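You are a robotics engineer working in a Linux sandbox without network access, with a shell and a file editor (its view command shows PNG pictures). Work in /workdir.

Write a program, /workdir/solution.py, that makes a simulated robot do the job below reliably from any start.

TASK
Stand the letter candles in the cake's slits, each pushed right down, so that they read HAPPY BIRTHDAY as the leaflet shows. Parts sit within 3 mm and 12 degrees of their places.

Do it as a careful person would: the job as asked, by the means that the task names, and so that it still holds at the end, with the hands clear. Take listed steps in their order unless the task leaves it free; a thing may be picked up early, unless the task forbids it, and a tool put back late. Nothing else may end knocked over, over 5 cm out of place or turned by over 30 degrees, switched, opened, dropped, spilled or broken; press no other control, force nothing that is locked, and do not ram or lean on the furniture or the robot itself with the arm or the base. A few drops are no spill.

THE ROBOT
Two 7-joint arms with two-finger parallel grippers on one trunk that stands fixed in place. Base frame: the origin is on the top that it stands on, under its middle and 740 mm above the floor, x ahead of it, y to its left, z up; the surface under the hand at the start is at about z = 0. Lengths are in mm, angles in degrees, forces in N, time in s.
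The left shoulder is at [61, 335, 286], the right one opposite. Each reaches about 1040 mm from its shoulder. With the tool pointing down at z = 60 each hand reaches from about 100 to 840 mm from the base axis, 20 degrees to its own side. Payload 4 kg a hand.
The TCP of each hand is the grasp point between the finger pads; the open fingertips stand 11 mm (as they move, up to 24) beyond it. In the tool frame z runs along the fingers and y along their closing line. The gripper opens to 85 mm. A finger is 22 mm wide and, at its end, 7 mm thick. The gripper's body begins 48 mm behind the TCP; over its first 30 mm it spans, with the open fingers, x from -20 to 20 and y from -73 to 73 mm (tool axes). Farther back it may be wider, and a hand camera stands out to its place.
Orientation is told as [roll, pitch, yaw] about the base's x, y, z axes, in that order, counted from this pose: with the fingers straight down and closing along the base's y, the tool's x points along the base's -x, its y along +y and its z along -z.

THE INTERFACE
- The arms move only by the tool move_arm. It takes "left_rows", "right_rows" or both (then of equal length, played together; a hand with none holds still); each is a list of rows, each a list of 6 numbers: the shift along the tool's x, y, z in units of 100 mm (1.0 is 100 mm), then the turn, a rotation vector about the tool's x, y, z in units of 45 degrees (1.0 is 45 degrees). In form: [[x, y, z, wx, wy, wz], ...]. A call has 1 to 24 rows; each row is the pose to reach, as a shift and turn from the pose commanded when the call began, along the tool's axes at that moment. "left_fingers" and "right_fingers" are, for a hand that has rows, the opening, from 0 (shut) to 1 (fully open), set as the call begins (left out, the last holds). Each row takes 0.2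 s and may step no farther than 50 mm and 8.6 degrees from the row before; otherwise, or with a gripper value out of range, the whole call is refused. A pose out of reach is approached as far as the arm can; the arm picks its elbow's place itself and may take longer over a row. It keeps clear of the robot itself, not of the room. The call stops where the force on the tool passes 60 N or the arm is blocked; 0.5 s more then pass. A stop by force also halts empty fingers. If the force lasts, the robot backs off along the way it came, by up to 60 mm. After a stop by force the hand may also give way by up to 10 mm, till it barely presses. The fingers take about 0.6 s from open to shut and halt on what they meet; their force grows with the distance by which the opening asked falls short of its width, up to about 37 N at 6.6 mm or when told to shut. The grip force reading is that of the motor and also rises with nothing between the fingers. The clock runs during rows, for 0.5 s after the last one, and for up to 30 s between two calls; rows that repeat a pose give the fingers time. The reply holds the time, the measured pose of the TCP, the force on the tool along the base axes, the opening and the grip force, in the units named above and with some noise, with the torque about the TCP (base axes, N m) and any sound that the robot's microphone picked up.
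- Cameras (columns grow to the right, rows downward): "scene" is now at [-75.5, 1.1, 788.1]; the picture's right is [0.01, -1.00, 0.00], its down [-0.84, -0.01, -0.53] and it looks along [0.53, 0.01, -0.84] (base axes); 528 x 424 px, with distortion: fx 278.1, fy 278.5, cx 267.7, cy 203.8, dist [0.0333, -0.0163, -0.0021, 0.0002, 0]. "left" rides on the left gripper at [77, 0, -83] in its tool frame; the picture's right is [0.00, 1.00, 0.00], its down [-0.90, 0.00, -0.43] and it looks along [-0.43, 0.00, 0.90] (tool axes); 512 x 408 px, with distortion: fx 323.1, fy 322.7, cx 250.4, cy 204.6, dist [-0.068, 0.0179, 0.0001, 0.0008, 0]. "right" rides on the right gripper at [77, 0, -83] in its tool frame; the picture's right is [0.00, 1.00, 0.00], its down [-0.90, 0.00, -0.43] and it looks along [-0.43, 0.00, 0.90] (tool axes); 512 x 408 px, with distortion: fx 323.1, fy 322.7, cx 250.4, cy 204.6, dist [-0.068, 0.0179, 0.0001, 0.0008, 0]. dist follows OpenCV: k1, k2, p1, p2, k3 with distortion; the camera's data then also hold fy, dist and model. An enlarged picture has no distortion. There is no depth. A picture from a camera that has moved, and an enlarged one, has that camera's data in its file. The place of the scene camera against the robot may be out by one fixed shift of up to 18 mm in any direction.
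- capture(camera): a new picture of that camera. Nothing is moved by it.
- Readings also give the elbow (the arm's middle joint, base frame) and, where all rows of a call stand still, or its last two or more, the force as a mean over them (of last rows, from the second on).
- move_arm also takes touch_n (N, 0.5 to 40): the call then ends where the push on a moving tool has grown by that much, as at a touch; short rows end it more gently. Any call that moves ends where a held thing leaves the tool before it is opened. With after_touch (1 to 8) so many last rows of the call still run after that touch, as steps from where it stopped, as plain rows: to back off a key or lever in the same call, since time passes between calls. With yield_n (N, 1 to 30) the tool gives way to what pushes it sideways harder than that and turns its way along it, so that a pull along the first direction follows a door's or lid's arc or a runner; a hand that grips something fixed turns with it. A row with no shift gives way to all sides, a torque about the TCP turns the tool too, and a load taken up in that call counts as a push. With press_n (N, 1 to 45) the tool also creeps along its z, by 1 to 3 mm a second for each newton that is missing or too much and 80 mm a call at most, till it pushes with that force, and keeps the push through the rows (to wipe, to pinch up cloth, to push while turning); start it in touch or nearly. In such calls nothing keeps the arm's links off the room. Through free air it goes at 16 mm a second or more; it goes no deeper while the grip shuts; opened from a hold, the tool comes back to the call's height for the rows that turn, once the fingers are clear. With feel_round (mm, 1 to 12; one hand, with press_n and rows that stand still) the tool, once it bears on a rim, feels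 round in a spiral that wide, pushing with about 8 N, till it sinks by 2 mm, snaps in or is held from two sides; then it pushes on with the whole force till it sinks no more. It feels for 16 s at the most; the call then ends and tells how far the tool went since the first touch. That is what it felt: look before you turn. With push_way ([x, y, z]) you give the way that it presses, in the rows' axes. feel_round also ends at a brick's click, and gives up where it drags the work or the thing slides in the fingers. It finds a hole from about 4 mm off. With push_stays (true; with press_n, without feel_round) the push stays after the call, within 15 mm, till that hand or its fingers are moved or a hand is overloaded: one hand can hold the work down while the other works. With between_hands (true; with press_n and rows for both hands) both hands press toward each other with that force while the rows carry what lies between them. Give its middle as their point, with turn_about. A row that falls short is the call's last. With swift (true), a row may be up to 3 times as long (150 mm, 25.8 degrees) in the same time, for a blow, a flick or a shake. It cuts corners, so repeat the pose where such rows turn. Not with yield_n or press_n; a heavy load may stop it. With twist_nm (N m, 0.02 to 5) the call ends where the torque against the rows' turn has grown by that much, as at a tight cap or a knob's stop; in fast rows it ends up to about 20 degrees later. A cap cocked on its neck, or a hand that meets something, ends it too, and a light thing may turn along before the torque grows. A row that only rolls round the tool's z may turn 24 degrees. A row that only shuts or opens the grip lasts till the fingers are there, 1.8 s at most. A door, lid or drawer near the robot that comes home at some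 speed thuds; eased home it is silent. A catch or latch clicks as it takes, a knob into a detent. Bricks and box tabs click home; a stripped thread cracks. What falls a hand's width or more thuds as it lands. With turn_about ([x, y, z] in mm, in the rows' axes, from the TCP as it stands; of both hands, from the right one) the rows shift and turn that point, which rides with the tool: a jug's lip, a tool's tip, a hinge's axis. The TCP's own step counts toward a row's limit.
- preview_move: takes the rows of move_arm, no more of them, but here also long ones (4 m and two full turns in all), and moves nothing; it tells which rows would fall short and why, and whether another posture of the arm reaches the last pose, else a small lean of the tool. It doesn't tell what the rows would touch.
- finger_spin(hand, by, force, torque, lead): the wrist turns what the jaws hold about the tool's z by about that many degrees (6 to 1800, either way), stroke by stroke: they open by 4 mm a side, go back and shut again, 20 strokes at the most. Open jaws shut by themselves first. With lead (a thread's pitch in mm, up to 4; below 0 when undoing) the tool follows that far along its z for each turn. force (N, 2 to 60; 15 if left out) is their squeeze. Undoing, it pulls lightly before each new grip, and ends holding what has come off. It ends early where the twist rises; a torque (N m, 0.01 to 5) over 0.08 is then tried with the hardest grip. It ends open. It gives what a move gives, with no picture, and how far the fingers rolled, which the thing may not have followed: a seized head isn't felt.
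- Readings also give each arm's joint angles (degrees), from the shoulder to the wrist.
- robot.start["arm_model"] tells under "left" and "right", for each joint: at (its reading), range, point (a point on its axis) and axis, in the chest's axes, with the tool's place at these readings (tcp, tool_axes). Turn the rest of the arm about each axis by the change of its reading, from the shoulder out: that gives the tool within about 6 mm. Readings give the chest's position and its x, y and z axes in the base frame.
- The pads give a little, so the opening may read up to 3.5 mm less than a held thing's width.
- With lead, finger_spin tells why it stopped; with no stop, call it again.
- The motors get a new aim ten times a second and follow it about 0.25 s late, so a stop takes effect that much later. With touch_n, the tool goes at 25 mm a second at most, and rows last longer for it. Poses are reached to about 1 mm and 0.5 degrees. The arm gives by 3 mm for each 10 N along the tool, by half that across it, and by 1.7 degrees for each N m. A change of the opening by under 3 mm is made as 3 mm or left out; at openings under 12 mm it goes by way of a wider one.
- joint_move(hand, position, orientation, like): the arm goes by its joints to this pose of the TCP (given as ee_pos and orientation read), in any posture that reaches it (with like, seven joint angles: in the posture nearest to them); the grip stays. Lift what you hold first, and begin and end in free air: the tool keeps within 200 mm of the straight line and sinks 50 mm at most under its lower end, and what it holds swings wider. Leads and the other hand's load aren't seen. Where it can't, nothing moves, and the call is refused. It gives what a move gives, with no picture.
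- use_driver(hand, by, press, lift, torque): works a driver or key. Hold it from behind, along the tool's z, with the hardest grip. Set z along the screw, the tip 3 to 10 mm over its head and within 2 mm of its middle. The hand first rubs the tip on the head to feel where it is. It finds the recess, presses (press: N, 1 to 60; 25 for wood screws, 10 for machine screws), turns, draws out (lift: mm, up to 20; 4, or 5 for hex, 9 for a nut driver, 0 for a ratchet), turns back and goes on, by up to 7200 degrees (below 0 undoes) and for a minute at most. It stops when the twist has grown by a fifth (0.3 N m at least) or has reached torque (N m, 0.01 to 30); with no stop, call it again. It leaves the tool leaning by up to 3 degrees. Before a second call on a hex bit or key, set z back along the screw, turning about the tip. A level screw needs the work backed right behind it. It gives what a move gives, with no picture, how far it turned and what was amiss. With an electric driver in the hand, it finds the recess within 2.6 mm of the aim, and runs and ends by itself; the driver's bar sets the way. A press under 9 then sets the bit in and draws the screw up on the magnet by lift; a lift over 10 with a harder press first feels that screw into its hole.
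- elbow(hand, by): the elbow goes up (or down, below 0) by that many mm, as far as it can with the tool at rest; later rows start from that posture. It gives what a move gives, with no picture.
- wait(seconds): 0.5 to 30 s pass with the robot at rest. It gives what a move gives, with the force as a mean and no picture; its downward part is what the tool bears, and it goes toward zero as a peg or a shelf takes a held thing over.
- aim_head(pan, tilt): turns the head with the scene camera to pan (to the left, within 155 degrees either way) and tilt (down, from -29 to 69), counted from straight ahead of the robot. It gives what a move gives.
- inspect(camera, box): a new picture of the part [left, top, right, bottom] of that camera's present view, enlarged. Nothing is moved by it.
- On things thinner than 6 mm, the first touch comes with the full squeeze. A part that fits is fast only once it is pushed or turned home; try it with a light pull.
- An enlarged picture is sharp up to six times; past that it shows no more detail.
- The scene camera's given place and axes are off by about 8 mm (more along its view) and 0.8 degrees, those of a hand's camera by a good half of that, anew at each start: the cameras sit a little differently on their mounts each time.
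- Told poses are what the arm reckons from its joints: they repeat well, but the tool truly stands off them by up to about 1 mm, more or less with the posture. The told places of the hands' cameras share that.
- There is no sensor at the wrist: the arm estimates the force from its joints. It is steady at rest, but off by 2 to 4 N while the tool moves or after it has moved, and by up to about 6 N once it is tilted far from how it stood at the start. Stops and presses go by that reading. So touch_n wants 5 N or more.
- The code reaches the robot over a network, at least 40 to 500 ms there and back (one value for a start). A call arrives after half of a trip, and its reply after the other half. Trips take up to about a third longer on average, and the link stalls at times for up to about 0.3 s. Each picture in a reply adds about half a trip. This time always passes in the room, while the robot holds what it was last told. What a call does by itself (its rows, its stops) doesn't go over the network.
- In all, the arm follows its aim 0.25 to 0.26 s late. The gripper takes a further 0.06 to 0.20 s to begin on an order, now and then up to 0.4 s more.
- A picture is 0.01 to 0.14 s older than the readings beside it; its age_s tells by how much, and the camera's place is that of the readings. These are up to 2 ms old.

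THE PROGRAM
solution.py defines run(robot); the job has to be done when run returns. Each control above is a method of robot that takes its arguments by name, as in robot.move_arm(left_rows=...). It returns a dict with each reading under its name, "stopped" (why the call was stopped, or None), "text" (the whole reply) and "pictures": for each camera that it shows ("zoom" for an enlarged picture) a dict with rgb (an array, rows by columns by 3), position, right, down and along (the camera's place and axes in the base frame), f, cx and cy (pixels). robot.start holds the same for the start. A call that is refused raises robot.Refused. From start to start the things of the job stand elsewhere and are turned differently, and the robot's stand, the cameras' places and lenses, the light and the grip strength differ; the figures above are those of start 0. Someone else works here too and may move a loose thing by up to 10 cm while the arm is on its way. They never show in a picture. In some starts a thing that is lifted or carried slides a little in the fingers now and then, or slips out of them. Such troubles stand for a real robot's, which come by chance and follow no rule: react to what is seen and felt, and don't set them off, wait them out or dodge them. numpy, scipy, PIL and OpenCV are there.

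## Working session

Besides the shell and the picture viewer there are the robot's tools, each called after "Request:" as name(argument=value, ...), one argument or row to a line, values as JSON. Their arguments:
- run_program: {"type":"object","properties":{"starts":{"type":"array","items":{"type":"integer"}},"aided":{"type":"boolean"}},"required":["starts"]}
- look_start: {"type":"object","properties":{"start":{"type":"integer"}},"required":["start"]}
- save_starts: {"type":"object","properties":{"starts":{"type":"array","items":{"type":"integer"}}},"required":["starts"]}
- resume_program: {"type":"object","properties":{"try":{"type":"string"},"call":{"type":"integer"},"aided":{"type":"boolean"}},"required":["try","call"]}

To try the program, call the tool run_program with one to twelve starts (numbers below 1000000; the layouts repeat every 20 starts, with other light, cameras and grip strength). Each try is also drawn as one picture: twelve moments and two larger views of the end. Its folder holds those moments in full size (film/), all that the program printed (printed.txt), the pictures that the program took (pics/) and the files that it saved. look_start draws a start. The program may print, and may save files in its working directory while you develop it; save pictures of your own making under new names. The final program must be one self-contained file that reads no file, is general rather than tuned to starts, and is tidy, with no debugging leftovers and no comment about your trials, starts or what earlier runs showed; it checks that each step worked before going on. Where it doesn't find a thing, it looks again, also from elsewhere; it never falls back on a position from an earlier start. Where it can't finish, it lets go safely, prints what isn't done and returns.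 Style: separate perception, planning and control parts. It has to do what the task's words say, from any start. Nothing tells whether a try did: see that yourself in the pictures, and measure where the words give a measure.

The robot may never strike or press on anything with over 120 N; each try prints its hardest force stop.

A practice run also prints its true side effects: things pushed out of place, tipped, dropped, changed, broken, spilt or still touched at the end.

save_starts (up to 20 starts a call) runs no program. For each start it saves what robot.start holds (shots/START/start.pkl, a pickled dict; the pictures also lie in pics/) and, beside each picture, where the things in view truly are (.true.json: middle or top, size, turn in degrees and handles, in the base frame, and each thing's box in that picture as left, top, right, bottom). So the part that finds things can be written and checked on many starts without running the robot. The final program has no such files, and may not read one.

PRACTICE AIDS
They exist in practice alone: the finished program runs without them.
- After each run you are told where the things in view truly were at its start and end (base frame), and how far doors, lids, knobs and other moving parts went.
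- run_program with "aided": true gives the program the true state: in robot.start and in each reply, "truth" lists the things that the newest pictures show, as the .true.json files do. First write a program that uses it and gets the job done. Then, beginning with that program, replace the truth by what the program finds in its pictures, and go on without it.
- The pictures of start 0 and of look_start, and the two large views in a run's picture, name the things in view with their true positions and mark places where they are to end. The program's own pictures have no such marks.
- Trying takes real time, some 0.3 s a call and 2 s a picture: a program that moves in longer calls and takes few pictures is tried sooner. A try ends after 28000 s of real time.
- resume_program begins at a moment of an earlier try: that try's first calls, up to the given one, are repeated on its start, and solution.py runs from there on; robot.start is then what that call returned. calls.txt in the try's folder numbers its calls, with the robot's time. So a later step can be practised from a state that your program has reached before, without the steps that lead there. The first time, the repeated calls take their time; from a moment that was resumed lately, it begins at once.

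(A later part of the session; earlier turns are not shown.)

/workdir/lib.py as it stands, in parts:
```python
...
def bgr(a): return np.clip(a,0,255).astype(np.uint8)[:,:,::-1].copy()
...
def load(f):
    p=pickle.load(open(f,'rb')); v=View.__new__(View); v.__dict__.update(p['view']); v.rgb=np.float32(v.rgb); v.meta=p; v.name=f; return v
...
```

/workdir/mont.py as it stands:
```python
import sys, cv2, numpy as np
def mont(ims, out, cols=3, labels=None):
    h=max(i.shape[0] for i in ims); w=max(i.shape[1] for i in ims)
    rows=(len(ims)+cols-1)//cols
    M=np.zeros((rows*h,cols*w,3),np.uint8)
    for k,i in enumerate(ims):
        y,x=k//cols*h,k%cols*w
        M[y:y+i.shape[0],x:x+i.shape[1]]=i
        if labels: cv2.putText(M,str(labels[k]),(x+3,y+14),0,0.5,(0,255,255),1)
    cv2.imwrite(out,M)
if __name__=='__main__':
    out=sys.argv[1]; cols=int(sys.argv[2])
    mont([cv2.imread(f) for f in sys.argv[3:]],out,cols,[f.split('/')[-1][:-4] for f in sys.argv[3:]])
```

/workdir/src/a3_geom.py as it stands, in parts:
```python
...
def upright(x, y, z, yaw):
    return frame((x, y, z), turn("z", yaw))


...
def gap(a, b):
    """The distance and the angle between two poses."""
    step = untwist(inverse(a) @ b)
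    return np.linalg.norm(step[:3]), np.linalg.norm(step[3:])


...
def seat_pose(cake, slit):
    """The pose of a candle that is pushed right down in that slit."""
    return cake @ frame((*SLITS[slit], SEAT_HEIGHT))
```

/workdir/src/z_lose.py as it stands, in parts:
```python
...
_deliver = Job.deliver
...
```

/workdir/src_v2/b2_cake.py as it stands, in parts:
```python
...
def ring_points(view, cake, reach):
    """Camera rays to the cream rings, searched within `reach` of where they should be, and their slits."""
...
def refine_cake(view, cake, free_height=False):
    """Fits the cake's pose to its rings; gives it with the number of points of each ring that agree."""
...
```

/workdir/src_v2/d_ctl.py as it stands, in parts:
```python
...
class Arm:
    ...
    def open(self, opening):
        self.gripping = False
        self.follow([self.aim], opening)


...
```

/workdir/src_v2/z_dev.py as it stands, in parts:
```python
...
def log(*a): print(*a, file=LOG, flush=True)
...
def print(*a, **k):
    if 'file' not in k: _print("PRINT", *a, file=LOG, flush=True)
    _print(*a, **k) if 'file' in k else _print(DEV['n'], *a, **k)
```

```bash
cd /workdir && awk '/PRINT dev: letting/{f=1} f' runs/018_start2/log.txt | cut -c1-230 | head -48; echo ...; awk '/^210 /{f=1} f' runs/018_start2/log.txt | grep -v "joint_move\|move_arm\|find_cake\|find_blocks\|find_standing\|refine\|measure\|lowered\|fit_standing" | cut -c1-250 | head -50
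```

```text
PRINT dev: letting go of H [ 320.9 -111.5   62.5]
62 move_arm left t=113.9 [319.7, -111.4, 180.0] [0.1, 0.1, 85.7] J[53, 34, -11, 84, 7, 63, 30] F[0.7, -0.5, -0.8] g=26.5 
63 move_arm left t=115.0 [319.7, -111.4, 180.0] [0.2, 0.0, 85.7] J[53, 34, -11, 84, 7, 63, 30] F[0.7, -0.6, -0.8] g=0.0 
PRINT Looking again: the candle is not in the fingers.
64 joint_move left t=117.1 [349.7, 132.0, 207.5] [-1.0, -1.3, 108.2] J[33, 13, -3, 112, 3, 56, 34] F[-1.2, -0.5, -0.5] g=0.0 
65 joint_move left t=119.5 [350.2, 335.9, 212.4] [-0.4, -0.7, 132.4] J[1, 5, 2, 121, 1, 55, 48] F[0.0, 0.9, -1.2] g=0.0 
66 joint_move left t=123.1 [224.6, 624.8, 229.6] [-0.1, 0.1, -179.9] J[-58, 9, 3, 112, -1, 59, 62] F[-1.1, -0.5, -0.5] g=0.0 
   @68 find_cake (353.7,-64.1,62.5 y-98.9) [24 24 24 24 21 24 24 24 24 24 24 24 24]
   @68 find_cake (348.5,-63.2,62.2 y81.1) [4 4 4 4 4 0 2 4 4 4 4 2 0]
   @69 find_blocks (327.6,226.5,27.8 y-96.0) (334.3,-392.0,27.8 y-92.0)
   @70 find_standing P0.94(372.6,248.3,27.8 y-96.0) A0.94(289.5,209.9,27.8 y-96.0) R0.94(369.0,204.4,27.8 y-96.0) B0.91(292.5,253.8,27.8 y-96.0) H0.90(295.7,297.7,27.8 y-96.0) Y0.90(365.6,160.6,27.8 y-96.0)
   @71 find_standing Y0.96(298.4,-374.1,27.8 y-92.0) P0.95(380.4,-333.4,27.8 y-92.0) I0.94(376.7,-421.2,27.8 y-92.0) T0.93(300.5,-330.0,27.8 y-92.0) A0.91(375.5,-465.5,27.8 y-92.0) D0.75(378.5,-377.2,27.8 y-92.0)
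   @74 fallen_spots H [[356.0, -114.0, 70.0]] true [([346.0, -114.0, 68.0], 90, -94.0), ([296.0, 297.0, 34.0], 0, -94.0)]
   @74 fallen_spots H [[356.0, -114.0, 70.0]] true [([346.0, -114.0, 68.0], 90, -94.0), ([296.0, 297.0, 34.0], 0, -94.0)]
   @74 fallen_spots H [[309.0, 309.0, 18.0]] true [([346.0, -114.0, 68.0], 90, -94.0), ([296.0, 297.0, 34.0], 0, -94.0)]
75 joint_move right t=130.9 [350.0, -402.4, 202.9] [2.7, -4.6, -90.5] J[-13, 4, -4, 124, 6, 48, 96] F[0.7, -2.7, 0.2] g=25.5 
76 joint_move right t=134.1 [336.7, -113.7, 179.7] [0.0, -10.1, -0.1] J[43, 11, -1, 122, 11, 40, 128] F[1.2, -1.6, 0.5] g=25.5 
77 move_arm right t=135.4 [336.9, -114.1, 179.8] [0.1, -10.0, -0.2] J[43, 11, -1, 122, 11, 40, 128] F[1.2, -1.6, 0.4] g=25.5 
79 joint_move right t=141.4 [359.6, -94.8, 179.8] [0.0, -9.9, -100.0] J[42, 24, -1, 103, 7, 62, 33] F[0.4, -1.1, 0.8] g=25.5 
80 move_arm right t=142.7 [359.6, -94.8, 180.0] [0.0, -9.8, -99.9] J[42, 24, -1, 103, 7, 62, 33] F[0.4, -1.1, 0.8] g=25.5 
82 joint_move right t=147.6 [374.7, -120.2, 179.8] [-0.1, -10.1, 159.9] J[28, 22, 0, 105, -9, 60, -42] F[-1.1, -0.9, 0.3] g=25.5 
83 move_arm right t=148.9 [374.7, -120.3, 179.7] [-0.1, -10.1, 160.0] J[28, 23, 0, 105, -9, 60, -42] F[-1.1, -0.9, 0.3] g=25.5 
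   @84 fit_fallen H q=0.91 centre [ 348.  -113.3   67.1] up [ 1.  -0.1 -0. ] true [([346.0, -114.0, 68.0], 90, -94.0), ([296.0, 297.0, 34.0], 0, -94.0)]
   @84 plan_spike_grip right (327.9,-111.9,89.1 y175.9)
85 joint_move right t=161.4 [328.0, -111.5, 179.4] [0.0, 0.2, -4.3] J[39, 15, 0, 116, 0, 50, 137] F[1.9, -1.5, 0.6] g=25.5 
86 move_arm right t=162.7 [328.2, -112.0, 134.5] [0.0, 0.2, -3.8] J[38, 20, -1, 120, 0, 41, 137] F[0.6, -1.9, 1.5] g=15.5 
87 move_arm right t=168.2 [328.1, -112.1, 103.6] [0.0, 0.3, -3.8] J[38, 24, -1, 122, 0, 35, 137] F[1.6, 0.1, 1.7] g=15.5 
88 move_arm right t=171.1 [327.5, -112.4, 88.8] [-0.1, 0.0, -4.2] J[38, 25, -1, 123, 1, 32, 136] F[0.7, -0.7, 1.9] g=15.5 
89 move_arm right t=172.1 [327.7, -112.0, 89.1] [0.0, -0.1, -4.2] J[38, 25, -1, 123, 1, 32, 136] F[0.4, -1.3, 2.2] g=6.0 
90 move_arm right t=173.6 [327.5, -112.1, 180.4] [0.0, -0.1, -4.2] J[39, 14, 0, 116, 0, 50, 136] F[0.9, -1.3, 0.0] g=6.0 
PRINT REFUSED joint_move it found no way there; nothing moved {'hand': 'right', 'position': [320.00000000000006, -5.684341886080802e-14, 259.99999999999983], 'orientation': [1.90833280887811e-14, -44.99999999999998, 89.99999999999
92 move_arm right t=175.2 [319.8, -199.9, 259.7] [0.0, -0.1, -4.3] J[29, 1, 3, 115, 0, 64, 149] F[-0.4, 0.0, -0.4] g=6.0 
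PRINT REFUSED joint_move it found no way there; nothing moved {'hand': 'right', 'position': [320.00000000000006, -5.684341886080802e-14, 259.99999999999983], 'orientation': [1.90833280887811e-14, -44.99999999999998, 89.99999999999
94 joint_move right t=176.9 [327.1, -111.9, 179.5] [-0.2, -0.2, -4.3] J[40, 14, 0, 116, 0, 50, 136] F[1.0, -1.6, 0.9] g=6.0 
95 move_arm right t=178.4 [327.7, -112.3, 129.4] [-0.2, -0.2, -4.3] J[39, 20, 0, 120, 0, 40, 136] F[0.9, -0.8, 2.0] g=6.0 
96 move_arm right t=183.9 [328.1, -111.9, 98.3] [-0.2, -0.2, -4.3] J[39, 24, -1, 122, 1, 34, 136] F[0.2, -1.1, 1.3] g=6.0 
97 move_arm right t=186.0 [327.3, -111.8, 89.2] [0.3, -0.2, -4.3] J[38, 25, -1, 123, 1, 31, 136] F[0.8, -0.3, 1.0] g=6.0 
98 move_arm right t=187.0 [327.4, -111.7, 89.3] [0.3, -0.2, -4.3] J[38, 25, -1, 123, 1, 31, 136] F[0.8, -0.3, 1.1] g=16.0 
PRINT Looking again: the right arm finds no way.
99 move_arm right t=188.1 [327.8, -112.6, 180.6] [0.4, -0.3, -4.3] J[39, 14, 0, 116, 0, 49, 137] F[0.2, -0.3, -0.8] g=16.0 
100 joint_move right t=191.3 [349.4, -395.3, 205.0] [0.2, 0.1, -92.3] J[-12, 6, 2, 121, 0, 53, 101] F[1.9, -0.9, -0.6] g=16.0 
101 joint_move right t=194.3 [224.5, -625.1, 230.1] [0.1, 0.1, 179.8] J[-60, 9, 1, 112, 0, 59, 61] F[1.6, -0.1, 0.3] g=16.0 
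   @103 find_cake (353.7,-64.1,62.5 y-98.9) [24 24 24 23 21 24 24 24 24 24 24 24 24]
   @103 find_cake (348.4,-63.2,62.4 y81.1) [4 4 4 4 4 0 2 3 4 4 4 2 0]
   @104 find_blocks (327.6,226.5,27.8 y-96.0) (334.3,-392.0,27.8 y-92.0)
   @105 find_standing P0.95(372.6,248.3,27.8 y-96.0) A0.94(289.4,209.9,27.8 y-96.0) R0.94(369.0,204.4,27.8 y-96.0) B0.91(292.5,253.8,27.8 y-96.0) H0.90(295.7,297.8,27.8 y-96.0) Y0.89(365.9,160.6,27.8 y-96.0)
   @106 find_standing Y0.96(298.4,-374.0,27.8 y-92.0) P0.96(380.4,-333.3,27.8 y-92.0) I0.94(376.7,-421.2,27.8 y-92.0) T0.93(300.5,-330.0,27.8 y-92.0) A0.92(375.5,-465.5,27.8 y-92.0) D0.75(378.5,-377.2,27.8 y-92.0)
   @109 fallen_spots H [[356.0, -113.0, 70.0]] true [([346.0, -113.0, 68.0], 90, -94.0), ([296.0, 297.0, 34.0], 0, -94.0)]
...
PRINT dev: letting go of H [341.7  19.5  62.5]
PRINT Looking again: the candle is not in the fingers.
   @217 read_slit 1 survey A q=0.89 h=0.8
   @239 plan_move ===== 2 P right side 1 lean -0
   @261 fit_in_slit P q=0.93 h=0.8
   @261 plan_move ===== 4 Y right side 1 lean 5
PRINT dev: letting go of Y [ 322.5 -102.3   62.5]
PRINT Looking again: the candle is not in the fingers.
   @278 read_slit 1 survey A q=0.90 h=0.7
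   @278 read_slit 2 survey P q=0.86 h=0.2
   @304 fallen_spots Y [[282.0, -99.0, 70.0], [314.0, -389.0, 18.0]] true [([295.0, -100.0, 69.0], 80, -94.0), ([299.0, -374.0, 34.0], 0, -92.0)]
   @304 fallen_spots Y [[282.0, -99.0, 70.0]] true [([295.0, -100.0, 69.0], 80, -94.0), ([299.0, -374.0, 34.0], 0, -92.0)]
   @304 fallen_spots Y [] true [([295.0, -100.0, 69.0], 80, -94.0), ([299.0, -374.0, 34.0], 0, -92.0)]
   @313 fit_fallen Y q=0.93 centre [293.8 -99.6  69. ] up [-1.   0.1  0.1] true [([295.0, -100.0, 69.0], 80, -94.0), ([299.0, -374.0, 34.0], 0, -92.0)]
   @313 plan_spike_grip right (315.3,-100.9,88.1 y-3.4)
   @320 plan_move ===== 4 Y left side 1 lean -5
   @343 fit_in_slit Y q=0.92 h=0.5
   @343 plan_move ===== 3 P left side 1 lean -0
   @367 fit_in_slit P q=0.84 h=-0.2
   @367 plan_move ===== 7 R left side 1 lean -0
   @390 fit_in_slit R q=0.90 h=-0.0
   @390 plan_move ===== 5 B left side 1 lean 15
   @412 fit_in_slit B q=0.90 h=-0.3
   @412 plan_move ===== 6 I right side 1 lean 5
   @438 fit_in_slit I q=0.50 h=4.0
   @438 plan_move ===== 10 D right side 1 lean -0
   @461 fit_in_slit D q=0.92 h=0.2
   @461 plan_move ===== 8 T right side -1 lean 15
   @483 fit_in_slit T q=0.88 h=-0.0
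   @483 plan_move ===== 11 A right side -1 lean -5
   @505 fit_in_slit A q=0.92 h=0.2
   @505 plan_move ===== 12 Y right side -1 lean -5
   @527 fit_in_slit Y q=0.94 h=0.7
   @531 read_slit 1 survey A q=0.89 h=0.7
   @531 read_slit 2 survey P q=0.86 h=0.0
   @531 read_slit 3 survey P q=0.86 h=0.5
   @531 read_slit 4 survey Y q=0.89 h=0.7
   @531 read_slit 5 survey B q=0.95 h=0.2
   @531 read_slit 6 survey I q=0.71 h=6.5
   @536 read_slit 6 examine I q=0.74 h=6.0
   @536 read_slit 7 survey R q=0.90 h=1.0
   @536 read_slit 8 survey T q=0.93 h=-0.2
   @536 read_slit 10 survey D q=0.94 h=0.2
   @536 read_slit 11 survey A q=0.91 h=0.5
   @536 read_slit 12 survey Y q=0.89 h=0.2
   @560 plan_move ===== 6 I right side 1 lean 5
PRINT dev: insertion took 15 calls [-4.4  0.  22.2]
PRINT Looking again: the I didn't enter its slit.
   @594 read_slit 1 survey A q=0.90 h=0.0
   @594 read_slit 2 survey P q=0.86 h=-0.2
```

```bash
cd /workdir && awk '/@313 fit_fallen/{f=1} /@343/{f=0} f' runs/018_start2/log.txt | cut -c1-200; cat kin.py | head -60
```

```text
   @313 fit_fallen Y q=0.93 centre [293.8 -99.6  69. ] up [-1.   0.1  0.1] true [([295.0, -100.0, 69.0], 80, -94.0), ([299.0, -374.0, 34.0], 0, -92.0)]
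   @313 plan_spike_grip right (315.3,-100.9,88.1 y-3.4)
314 joint_move right t=605.7 [321.3, -101.5, 180.2] [-0.2, -4.2, 176.4] J[38, 17, -1, 113, -3, 54, -40] F[-0.3, -1.1, 0.1] g=0.0 
315 move_arm right t=607.0 [318.0, -101.4, 133.2] [0.1, -3.9, 176.9] J[38, 21, -1, 117, -3, 44, -40] F[1.1, -1.9, 1.6] g=16.0 
316 move_arm right t=612.4 [316.6, -101.1, 101.9] [0.2, -4.0, 176.4] J[38, 25, -1, 120, -3, 38, -40] F[1.4, -1.1, 1.8] g=16.0 
317 move_arm right t=615.2 [315.6, -100.7, 91.0] [0.2, -4.0, 176.4] J[38, 26, -1, 120, -4, 36, -40] F[-0.1, -1.1, 2.4] g=16.0 stopped in row 10 (right hand): the force on the tool changed by as much a
318 move_arm right t=616.3 [315.6, -100.7, 91.2] [0.2, -4.0, 176.4] J[38, 26, -1, 120, -4, 36, -40] F[0.1, -0.7, 1.8] g=5.5 
319 move_arm right t=617.7 [316.1, -101.1, 179.7] [0.2, -4.0, 176.4] J[38, 16, -1, 114, -3, 53, -41] F[0.3, -1.7, 1.0] g=5.5 
320 joint_move right t=621.8 [319.9, -0.1, 260.2] [-0.2, -45.1, 90.2] J[25, 8, 2, 127, -66, 46, -64] F[-1.4, -0.9, 0.0] g=5.5 
   @320 plan_move ===== 4 Y left side 1 lean -5
321 joint_move left t=625.4 [317.2, 120.2, 361.7] [40.8, 4.7, -177.4] J[1, -9, -1, 119, -44, 69, 13] F[0.6, -0.5, -0.6] g=0.0 
   @322 fit_standing Y q=0.94 (321.0,26.5,253.4 y0.4) moved [ 1.3 -0.5  1.5]
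323 move_arm left t=627.2 [319.2, 72.5, 306.5] [41.2, 3.9, -176.4] J[6, -4, -7, 126, -51, 54, 15] F[0.4, 0.0, -1.6] g=26.0 
   @324 fit_standing Y q=0.90 (321.0,26.3,253.6 y0.8) moved [-0.  -0.2  0.5]
325 move_arm left t=629.7 [319.7, 47.6, 277.9] [41.0, 3.4, -176.1] J[9, 0, -10, 128, -55, 46, 17] F[-0.4, 0.3, -1.6] g=26.0 
326 move_arm left t=631.1 [320.1, 48.2, 277.7] [40.9, 3.4, -176.0] J[9, 0, -10, 128, -55, 46, 17] F[1.4, 1.0, -2.3] g=8.0 
327 move_arm right t=632.4 [319.9, 0.0, 259.9] [-0.2, -45.1, 90.2] J[25, 8, 2, 127, -66, 46, -64] F[-0.2, -1.6, 0.0] g=26.0 
328 move_arm right t=633.9 [319.3, -56.9, 316.3] [-0.2, -45.1, 90.2] J[19, 0, 8, 123, -54, 60, -72] F[-0.4, -0.5, -1.3] g=26.0 
330 joint_move right t=638.5 [349.4, -350.4, 252.9] [-21.9, -6.1, 137.1] J[-2, -1, 27, 123, -26, 60, -2] F[1.2, 0.6, 0.3] g=26.0 
331 joint_move right t=642.6 [224.5, -625.0, 230.3] [-0.1, -0.1, -180.0] J[-60, 9, 2, 112, 0, 59, 62] F[2.3, -1.1, 1.0] g=26.0 
332 joint_move left t=646.4 [376.9, -120.9, 179.7] [-0.1, 4.7, 81.1] J[51, 36, -3, 79, -2, 61, 46] F[-1.1, 0.9, -0.9] g=8.0 
   @333 refine_cake (353.9,-64.7,62.5 y-98.9) moved [ 0.6  0.3 -0. ] [ 6  1  0 23 22  0  0 24 24 24 23 24 24]
334 move_arm left t=648.2 [376.6, -128.0, 130.9] [-0.1, 4.7, 81.1] J[52, 40, -2, 82, -2, 54, 47] F[0.7, 1.4, -0.6] g=8.0 
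   @335 refine_cake (354.1,-64.6,62.5 y-99.0) moved [-0.1  0.2 -0. ] [12  0  0  0 20  0  0  0 13 24 22 24 24]
   @336 measure_slide Y [ 0.2  0.  -0.1] true [-0.5 -0.6 -0.5]
337 move_arm left t=650.0 [376.8, -128.2, 121.1] [0.1, 5.1, 81.2] J[52, 41, -2, 83, -3, 53, 47] F[0.8, 0.4, -2.1] g=8.0 
338 move_arm left t=654.7 [376.7, -127.9, 111.2] [0.1, 5.1, 81.2] J[52, 42, -2, 83, -3, 52, 47] F[0.0, -0.3, -0.5] g=8.0 
339 move_arm left t=657.3 [377.0, -127.9, 98.6] [0.1, 5.0, 81.2] J[52, 43, -2, 84, -3, 50, 47] F[-0.4, 0.0, -1.6] g=8.0 
340 move_arm left t=660.6 [377.1, -128.2, 97.3] [0.1, 5.1, 81.2] J[52, 43, -2, 84, -3, 50, 47] F[-0.5, 0.3, 3.0] g=8.0 
   lowered to [ 0.1  0.6  1.1 -0.1 -0.2  0.2] fingers 0.35 0.35
341 move_arm left t=661.8 [377.2, -128.2, 96.2] [0.1, 4.8, 80.8] J[52, 43, -2, 84, -2, 50, 47] F[0.8, 0.2, -0.9] g=22.5 
342 move_arm left t=663.1 [376.9, -128.7, 133.9] [0.1, 4.8, 80.8] J[52, 40, -3, 81, -2, 55, 47] F[-0.1, 0.7, -0.9] g=22.5 
import numpy as np, pickle, json
from scipy.spatial.transform import Rotation as Rot
R0=np.diag([-1.,1.,-1.])
def rot(rpy): return Rot.from_euler('xyz',rpy,degrees=True).as_matrix()@R0
def rod(a,t):
    K=np.array([[0,-a[2],a[1]],[a[2],0,-a[0]],[-a[1],a[0],0]])
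    return np.eye(3)+np.sin(t)*K+(1-np.cos(t))*K@K
class Chain:
    def __init__(s,start,h):
        m=start['arm_model'][h]; C=np.array(start['chest axes']).T; c=np.array(start['chest position'])
        s.at=np.array(m['at']); s.rng=np.array(m['range'])
        s.pt=np.array(m['point'])@C.T+c; s.ax=np.array(m['axis'])@C.T
        s.ax/=np.linalg.norm(s.ax,axis=1)[:,None]
        s.tcp=C@np.array(m['tcp'])+c; s.R=C@np.array(m['tool_axes']).T
    def fk(s,q):
        R=np.eye(3); t=np.zeros(3); P=[];A=[]
        for i in range(7):
            P.append(R@s.pt[i]+t); A.append(R@s.ax[i])
            Ri=rod(s.ax[i],np.radians(q[i]-s.at[i]))
            t=t+R@(s.pt[i]-Ri@s.pt[i]); R=R@Ri
        return R@s.tcp+t,R@s.R,np.array(P),np.array(A)
def truth(i):
    th={}
    for c in ['scene','left','right']:
        for t in json.load(open(f'shots/{i}/pics/000_{c}.true.json'))['things']:
            if 'size' in t: th[(t['name'],tuple(t['centre']))]=t
    return list(th.values())
if __name__=='__main__':
    np.set_printoptions(precision=2,suppress=True)
    s=pickle.load(open('shots/0/start.pkl','rb'))
    for h in('left','right'):
        c=Chain(s,h); p,R,P,A=c.fk(np.zeros(7)); print(h,p,R,P,A,sep='\n')
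    c=Chain(s,'left'); print(c.fk([9.0, 64.8, -88.5, 85.7, 64.7, 90.5, 175.5])[:2])
    for i in range(20):
        out=[]
        for t in truth(i):
            if 'letter' in t['name']:
                x,y,_=t['centre']
                d=[np.linalg.norm(np.array([x,y,58+310])-[60,sy,286]) for sy in (330,-330)]
                if min(d)<265: out.append('%s %d/%d'%(t['name'][:3],*d))
        print(i,out)
```

```bash
cd /workdir && cat > t39.py <<'EOF'
from lib import *
import re
rows=[]
for d in sorted(glob.glob('runs/01[1-4]_*')):
    slit=None;k=0
    for l in open(d+'/log.txt'):
        if 'plan_move' in l: slit=int(l.split('=====')[1].split()[0]);k=0
        m=re.search(r'@(\d+) refine_cake \(([-\d.]+),([-\d.]+),62.5 y([-\d.]+)\) moved \[(.*?)\] \[(.*?)\]',l)
        if m:
            c=np.array(m[6].split(),int); rows.append((d,int(m[1]),k,slit,c[slit],c.sum(),np.sum(c>=18),upright(float(m[2]),float(m[3]),62.5,float(m[4])))); k+=1
pickle.dump(rows,open('my/deliver_rows.pkl','wb'))
for k in (0,1):
    R=[r for r in rows if r[2]==k]
    print(k,len(R),'own',sorted(r[4] for r in R)[:14],'sum',sorted(r[5] for r in R)[:14],'full',sorted(r[6] for r in R)[:14])
EOF
python t39.py
```

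```text
0 310 own [np.int64(12), np.int64(13), np.int64(13), np.int64(15), np.int64(15), np.int64(15), np.int64(16), np.int64(16), np.int64(16), np.int64(16), np.int64(16), np.int64(16), np.int64(17), np.int64(17)] sum [np.int64(57), np.int64(57), np.int64(59), np.int64(61), np.int64(62), np.int64(65), np.int64(65), np.int64(71), np.int64(71), np.int64(78), np.int64(79), np.int64(80), np.int64(81), np.int64(81)] full [np.int64(0), np.int64(0), np.int64(0), np.int64(0), np.int64(0), np.int64(1), np.int64(1), np.int64(1), np.int64(1), np.int64(1), np.int64(1), np.int64(1), np.int64(1), np.int64(1)]
1 310 own [np.int64(0), np.int64(0), np.int64(0), np.int64(0), np.int64(0), np.int64(0), np.int64(0), np.int64(0), np.int64(0), np.int64(0), np.int64(0), np.int64(0), np.int64(0), np.int64(2)] sum [np.int64(14), np.int64(14), np.int64(15), np.int64(18), np.int64(18), np.int64(18), np.int64(19), np.int64(20), np.int64(20), np.int64(20), np.int64(22), np.int64(25), np.int64(28), np.int64(33)] full [np.int64(0), np.int64(0), np.int64(0), np.int64(0), np.int64(0), np.int64(0), np.int64(0), np.int64(0), np.int64(0), np.int64(0), np.int64(0), np.int64(0), np.int64(0), np.int64(0)]
```

```bash
cd /workdir && cat > t40.py <<'EOF'
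from lib import *
rows=pickle.load(open('my/deliver_rows.pkl','rb'))
rng=np.random.default_rng(0)
def stats(v,c):
    c2,counts=refine_cake(v,c)
    rays,_=ring_points(v,c2,3.0)
    return c2,counts,len(rays)
nom=[];bad=[]
low=[r for r in rows if r[2]==0 and r[4]<17]
for r in low+[r for r in rows if r[2]==0][::3]:
    v=load(f'{r[0]}/v{r[1]:03d}_deliver.pkl'); c=r[7]
    c2,counts,n=stats(v,c); nom.append((counts[r[3]],counts.sum(),counts.sum()/n))
    for k in range(40):
        rad=rng.choice([rng.uniform(2,12),rng.uniform(10,100)]);a=rng.uniform(0,7)
        g=c@upright(rad*np.cos(a),rad*np.sin(a),0,rng.normal(0,3))
        c2,counts,n=stats(v,g)
        e=gap(seat_pose(c2,r[3]),seat_pose(c,r[3]))
        if e[0]>1: bad.append((counts[r[3]],counts.sum(),counts.sum()/max(n,1),e[0],e[1]))
nom=np.array(nom);bad=np.array(bad)
print('nominal share',np.sort(nom[:,2])[:10],len(nom))
acc=bad[bad[:,0]>=10]
print(len(bad),'accepted wrongly',len(acc)); print(acc[np.argsort(-acc[:,2])][:40])
for r in low[:6]: print(r[:7])
ims=[bgr(load(f'{r[0]}/v{r[1]:03d}_deliver.pkl').rgb) for r in low[:3]+[r for r in rows if r[2]==1 and r[5]<19][:3]]
mont(ims,'my/m.png',3)
EOF
python t40.py
```

```text
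nominal share [0.61 0.62 0.91 0.92 0.93 0.94 0.94 0.95 0.95 0.96] 116
3393 accepted wrongly 63
[[ 15.    46.     1.1   78.06   0.03]
 [ 24.    78.     1.08  98.53   0.03]
 [ 10.    37.     1.03  30.     0.08]
 [ 17.    79.     1.03  89.95   0.05]
 [ 24.   218.     1.01  30.07   0.04]
 [ 11.    52.     1.    60.02   0.04]
 [ 10.    25.     1.    98.46   0.02]
 [ 24.    96.     1.    65.73   0.09]
 [ 15.   246.     1.    30.02   0.03]
 [ 24.   120.     1.    78.23   0.03]
 [ 24.    72.     1.    78.25   0.05]
 [ 24.   231.     1.    29.96   0.02]
 [ 24.   120.     1.    78.24   0.04]
 [ 24.   120.     1.    78.24   0.03]
 [ 10.    38.     1.    30.     0.05]
 [ 24.   120.     1.    65.72   0.01]
 [ 24.   143.     1.    29.96   0.02]
 [ 17.   142.     1.    29.98   0.03]
 [ 24.   131.     1.    90.01   0.  ]
 [ 24.   120.     1.    65.69   0.03]
 [ 24.   192.     1.    60.     0.04]
 [ 15.   219.     1.    30.04   0.02]
 [ 24.   120.     1.    78.3    0.02]
 [ 24.   144.     1.    30.05   0.02]
 [ 24.   120.     1.    78.25   0.01]
 [ 24.   206.     1.    30.05   0.01]
 [ 15.   202.     1.    30.03   0.03]
 [ 17.   141.     0.99  29.98   0.03]
 [ 20.   119.     0.99  29.95   0.05]
 [ 24.   118.     0.99  29.97   0.02]
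 [ 15.   103.     0.99  29.98   0.02]
 [ 24.    96.     0.99  98.54   0.03]
 [ 11.   171.     0.99  30.04   0.01]
 [ 24.   224.     0.99  29.99   0.04]
 [ 19.   199.     0.99  30.     0.05]
 [ 24.   129.     0.98  59.96   0.01]
 [ 14.   190.     0.98  29.97   0.05]
 [ 24.   162.     0.98  29.99   0.03]
 [ 18.    52.     0.98  78.18   0.05]
 [ 24.    99.     0.98  65.8    0.01]]
('runs/011_start3', 179, 0, 6, np.int64(16), np.int64(116), np.int64(2))
('runs/011_start36', 212, 0, 5, np.int64(16), np.int64(62), np.int64(0))
('runs/011_start5', 138, 0, 3, np.int64(15), np.int64(214), np.int64(7))
('runs/012_start108', 183, 0, 6, np.int64(13), np.int64(126), np.int64(3))
('runs/012_start110', 137, 0, 3, np.int64(15), np.int64(210), np.int64(7))
('runs/012_start114', 203, 0, 5, np.int64(16), np.int64(71), np.int64(1))
```

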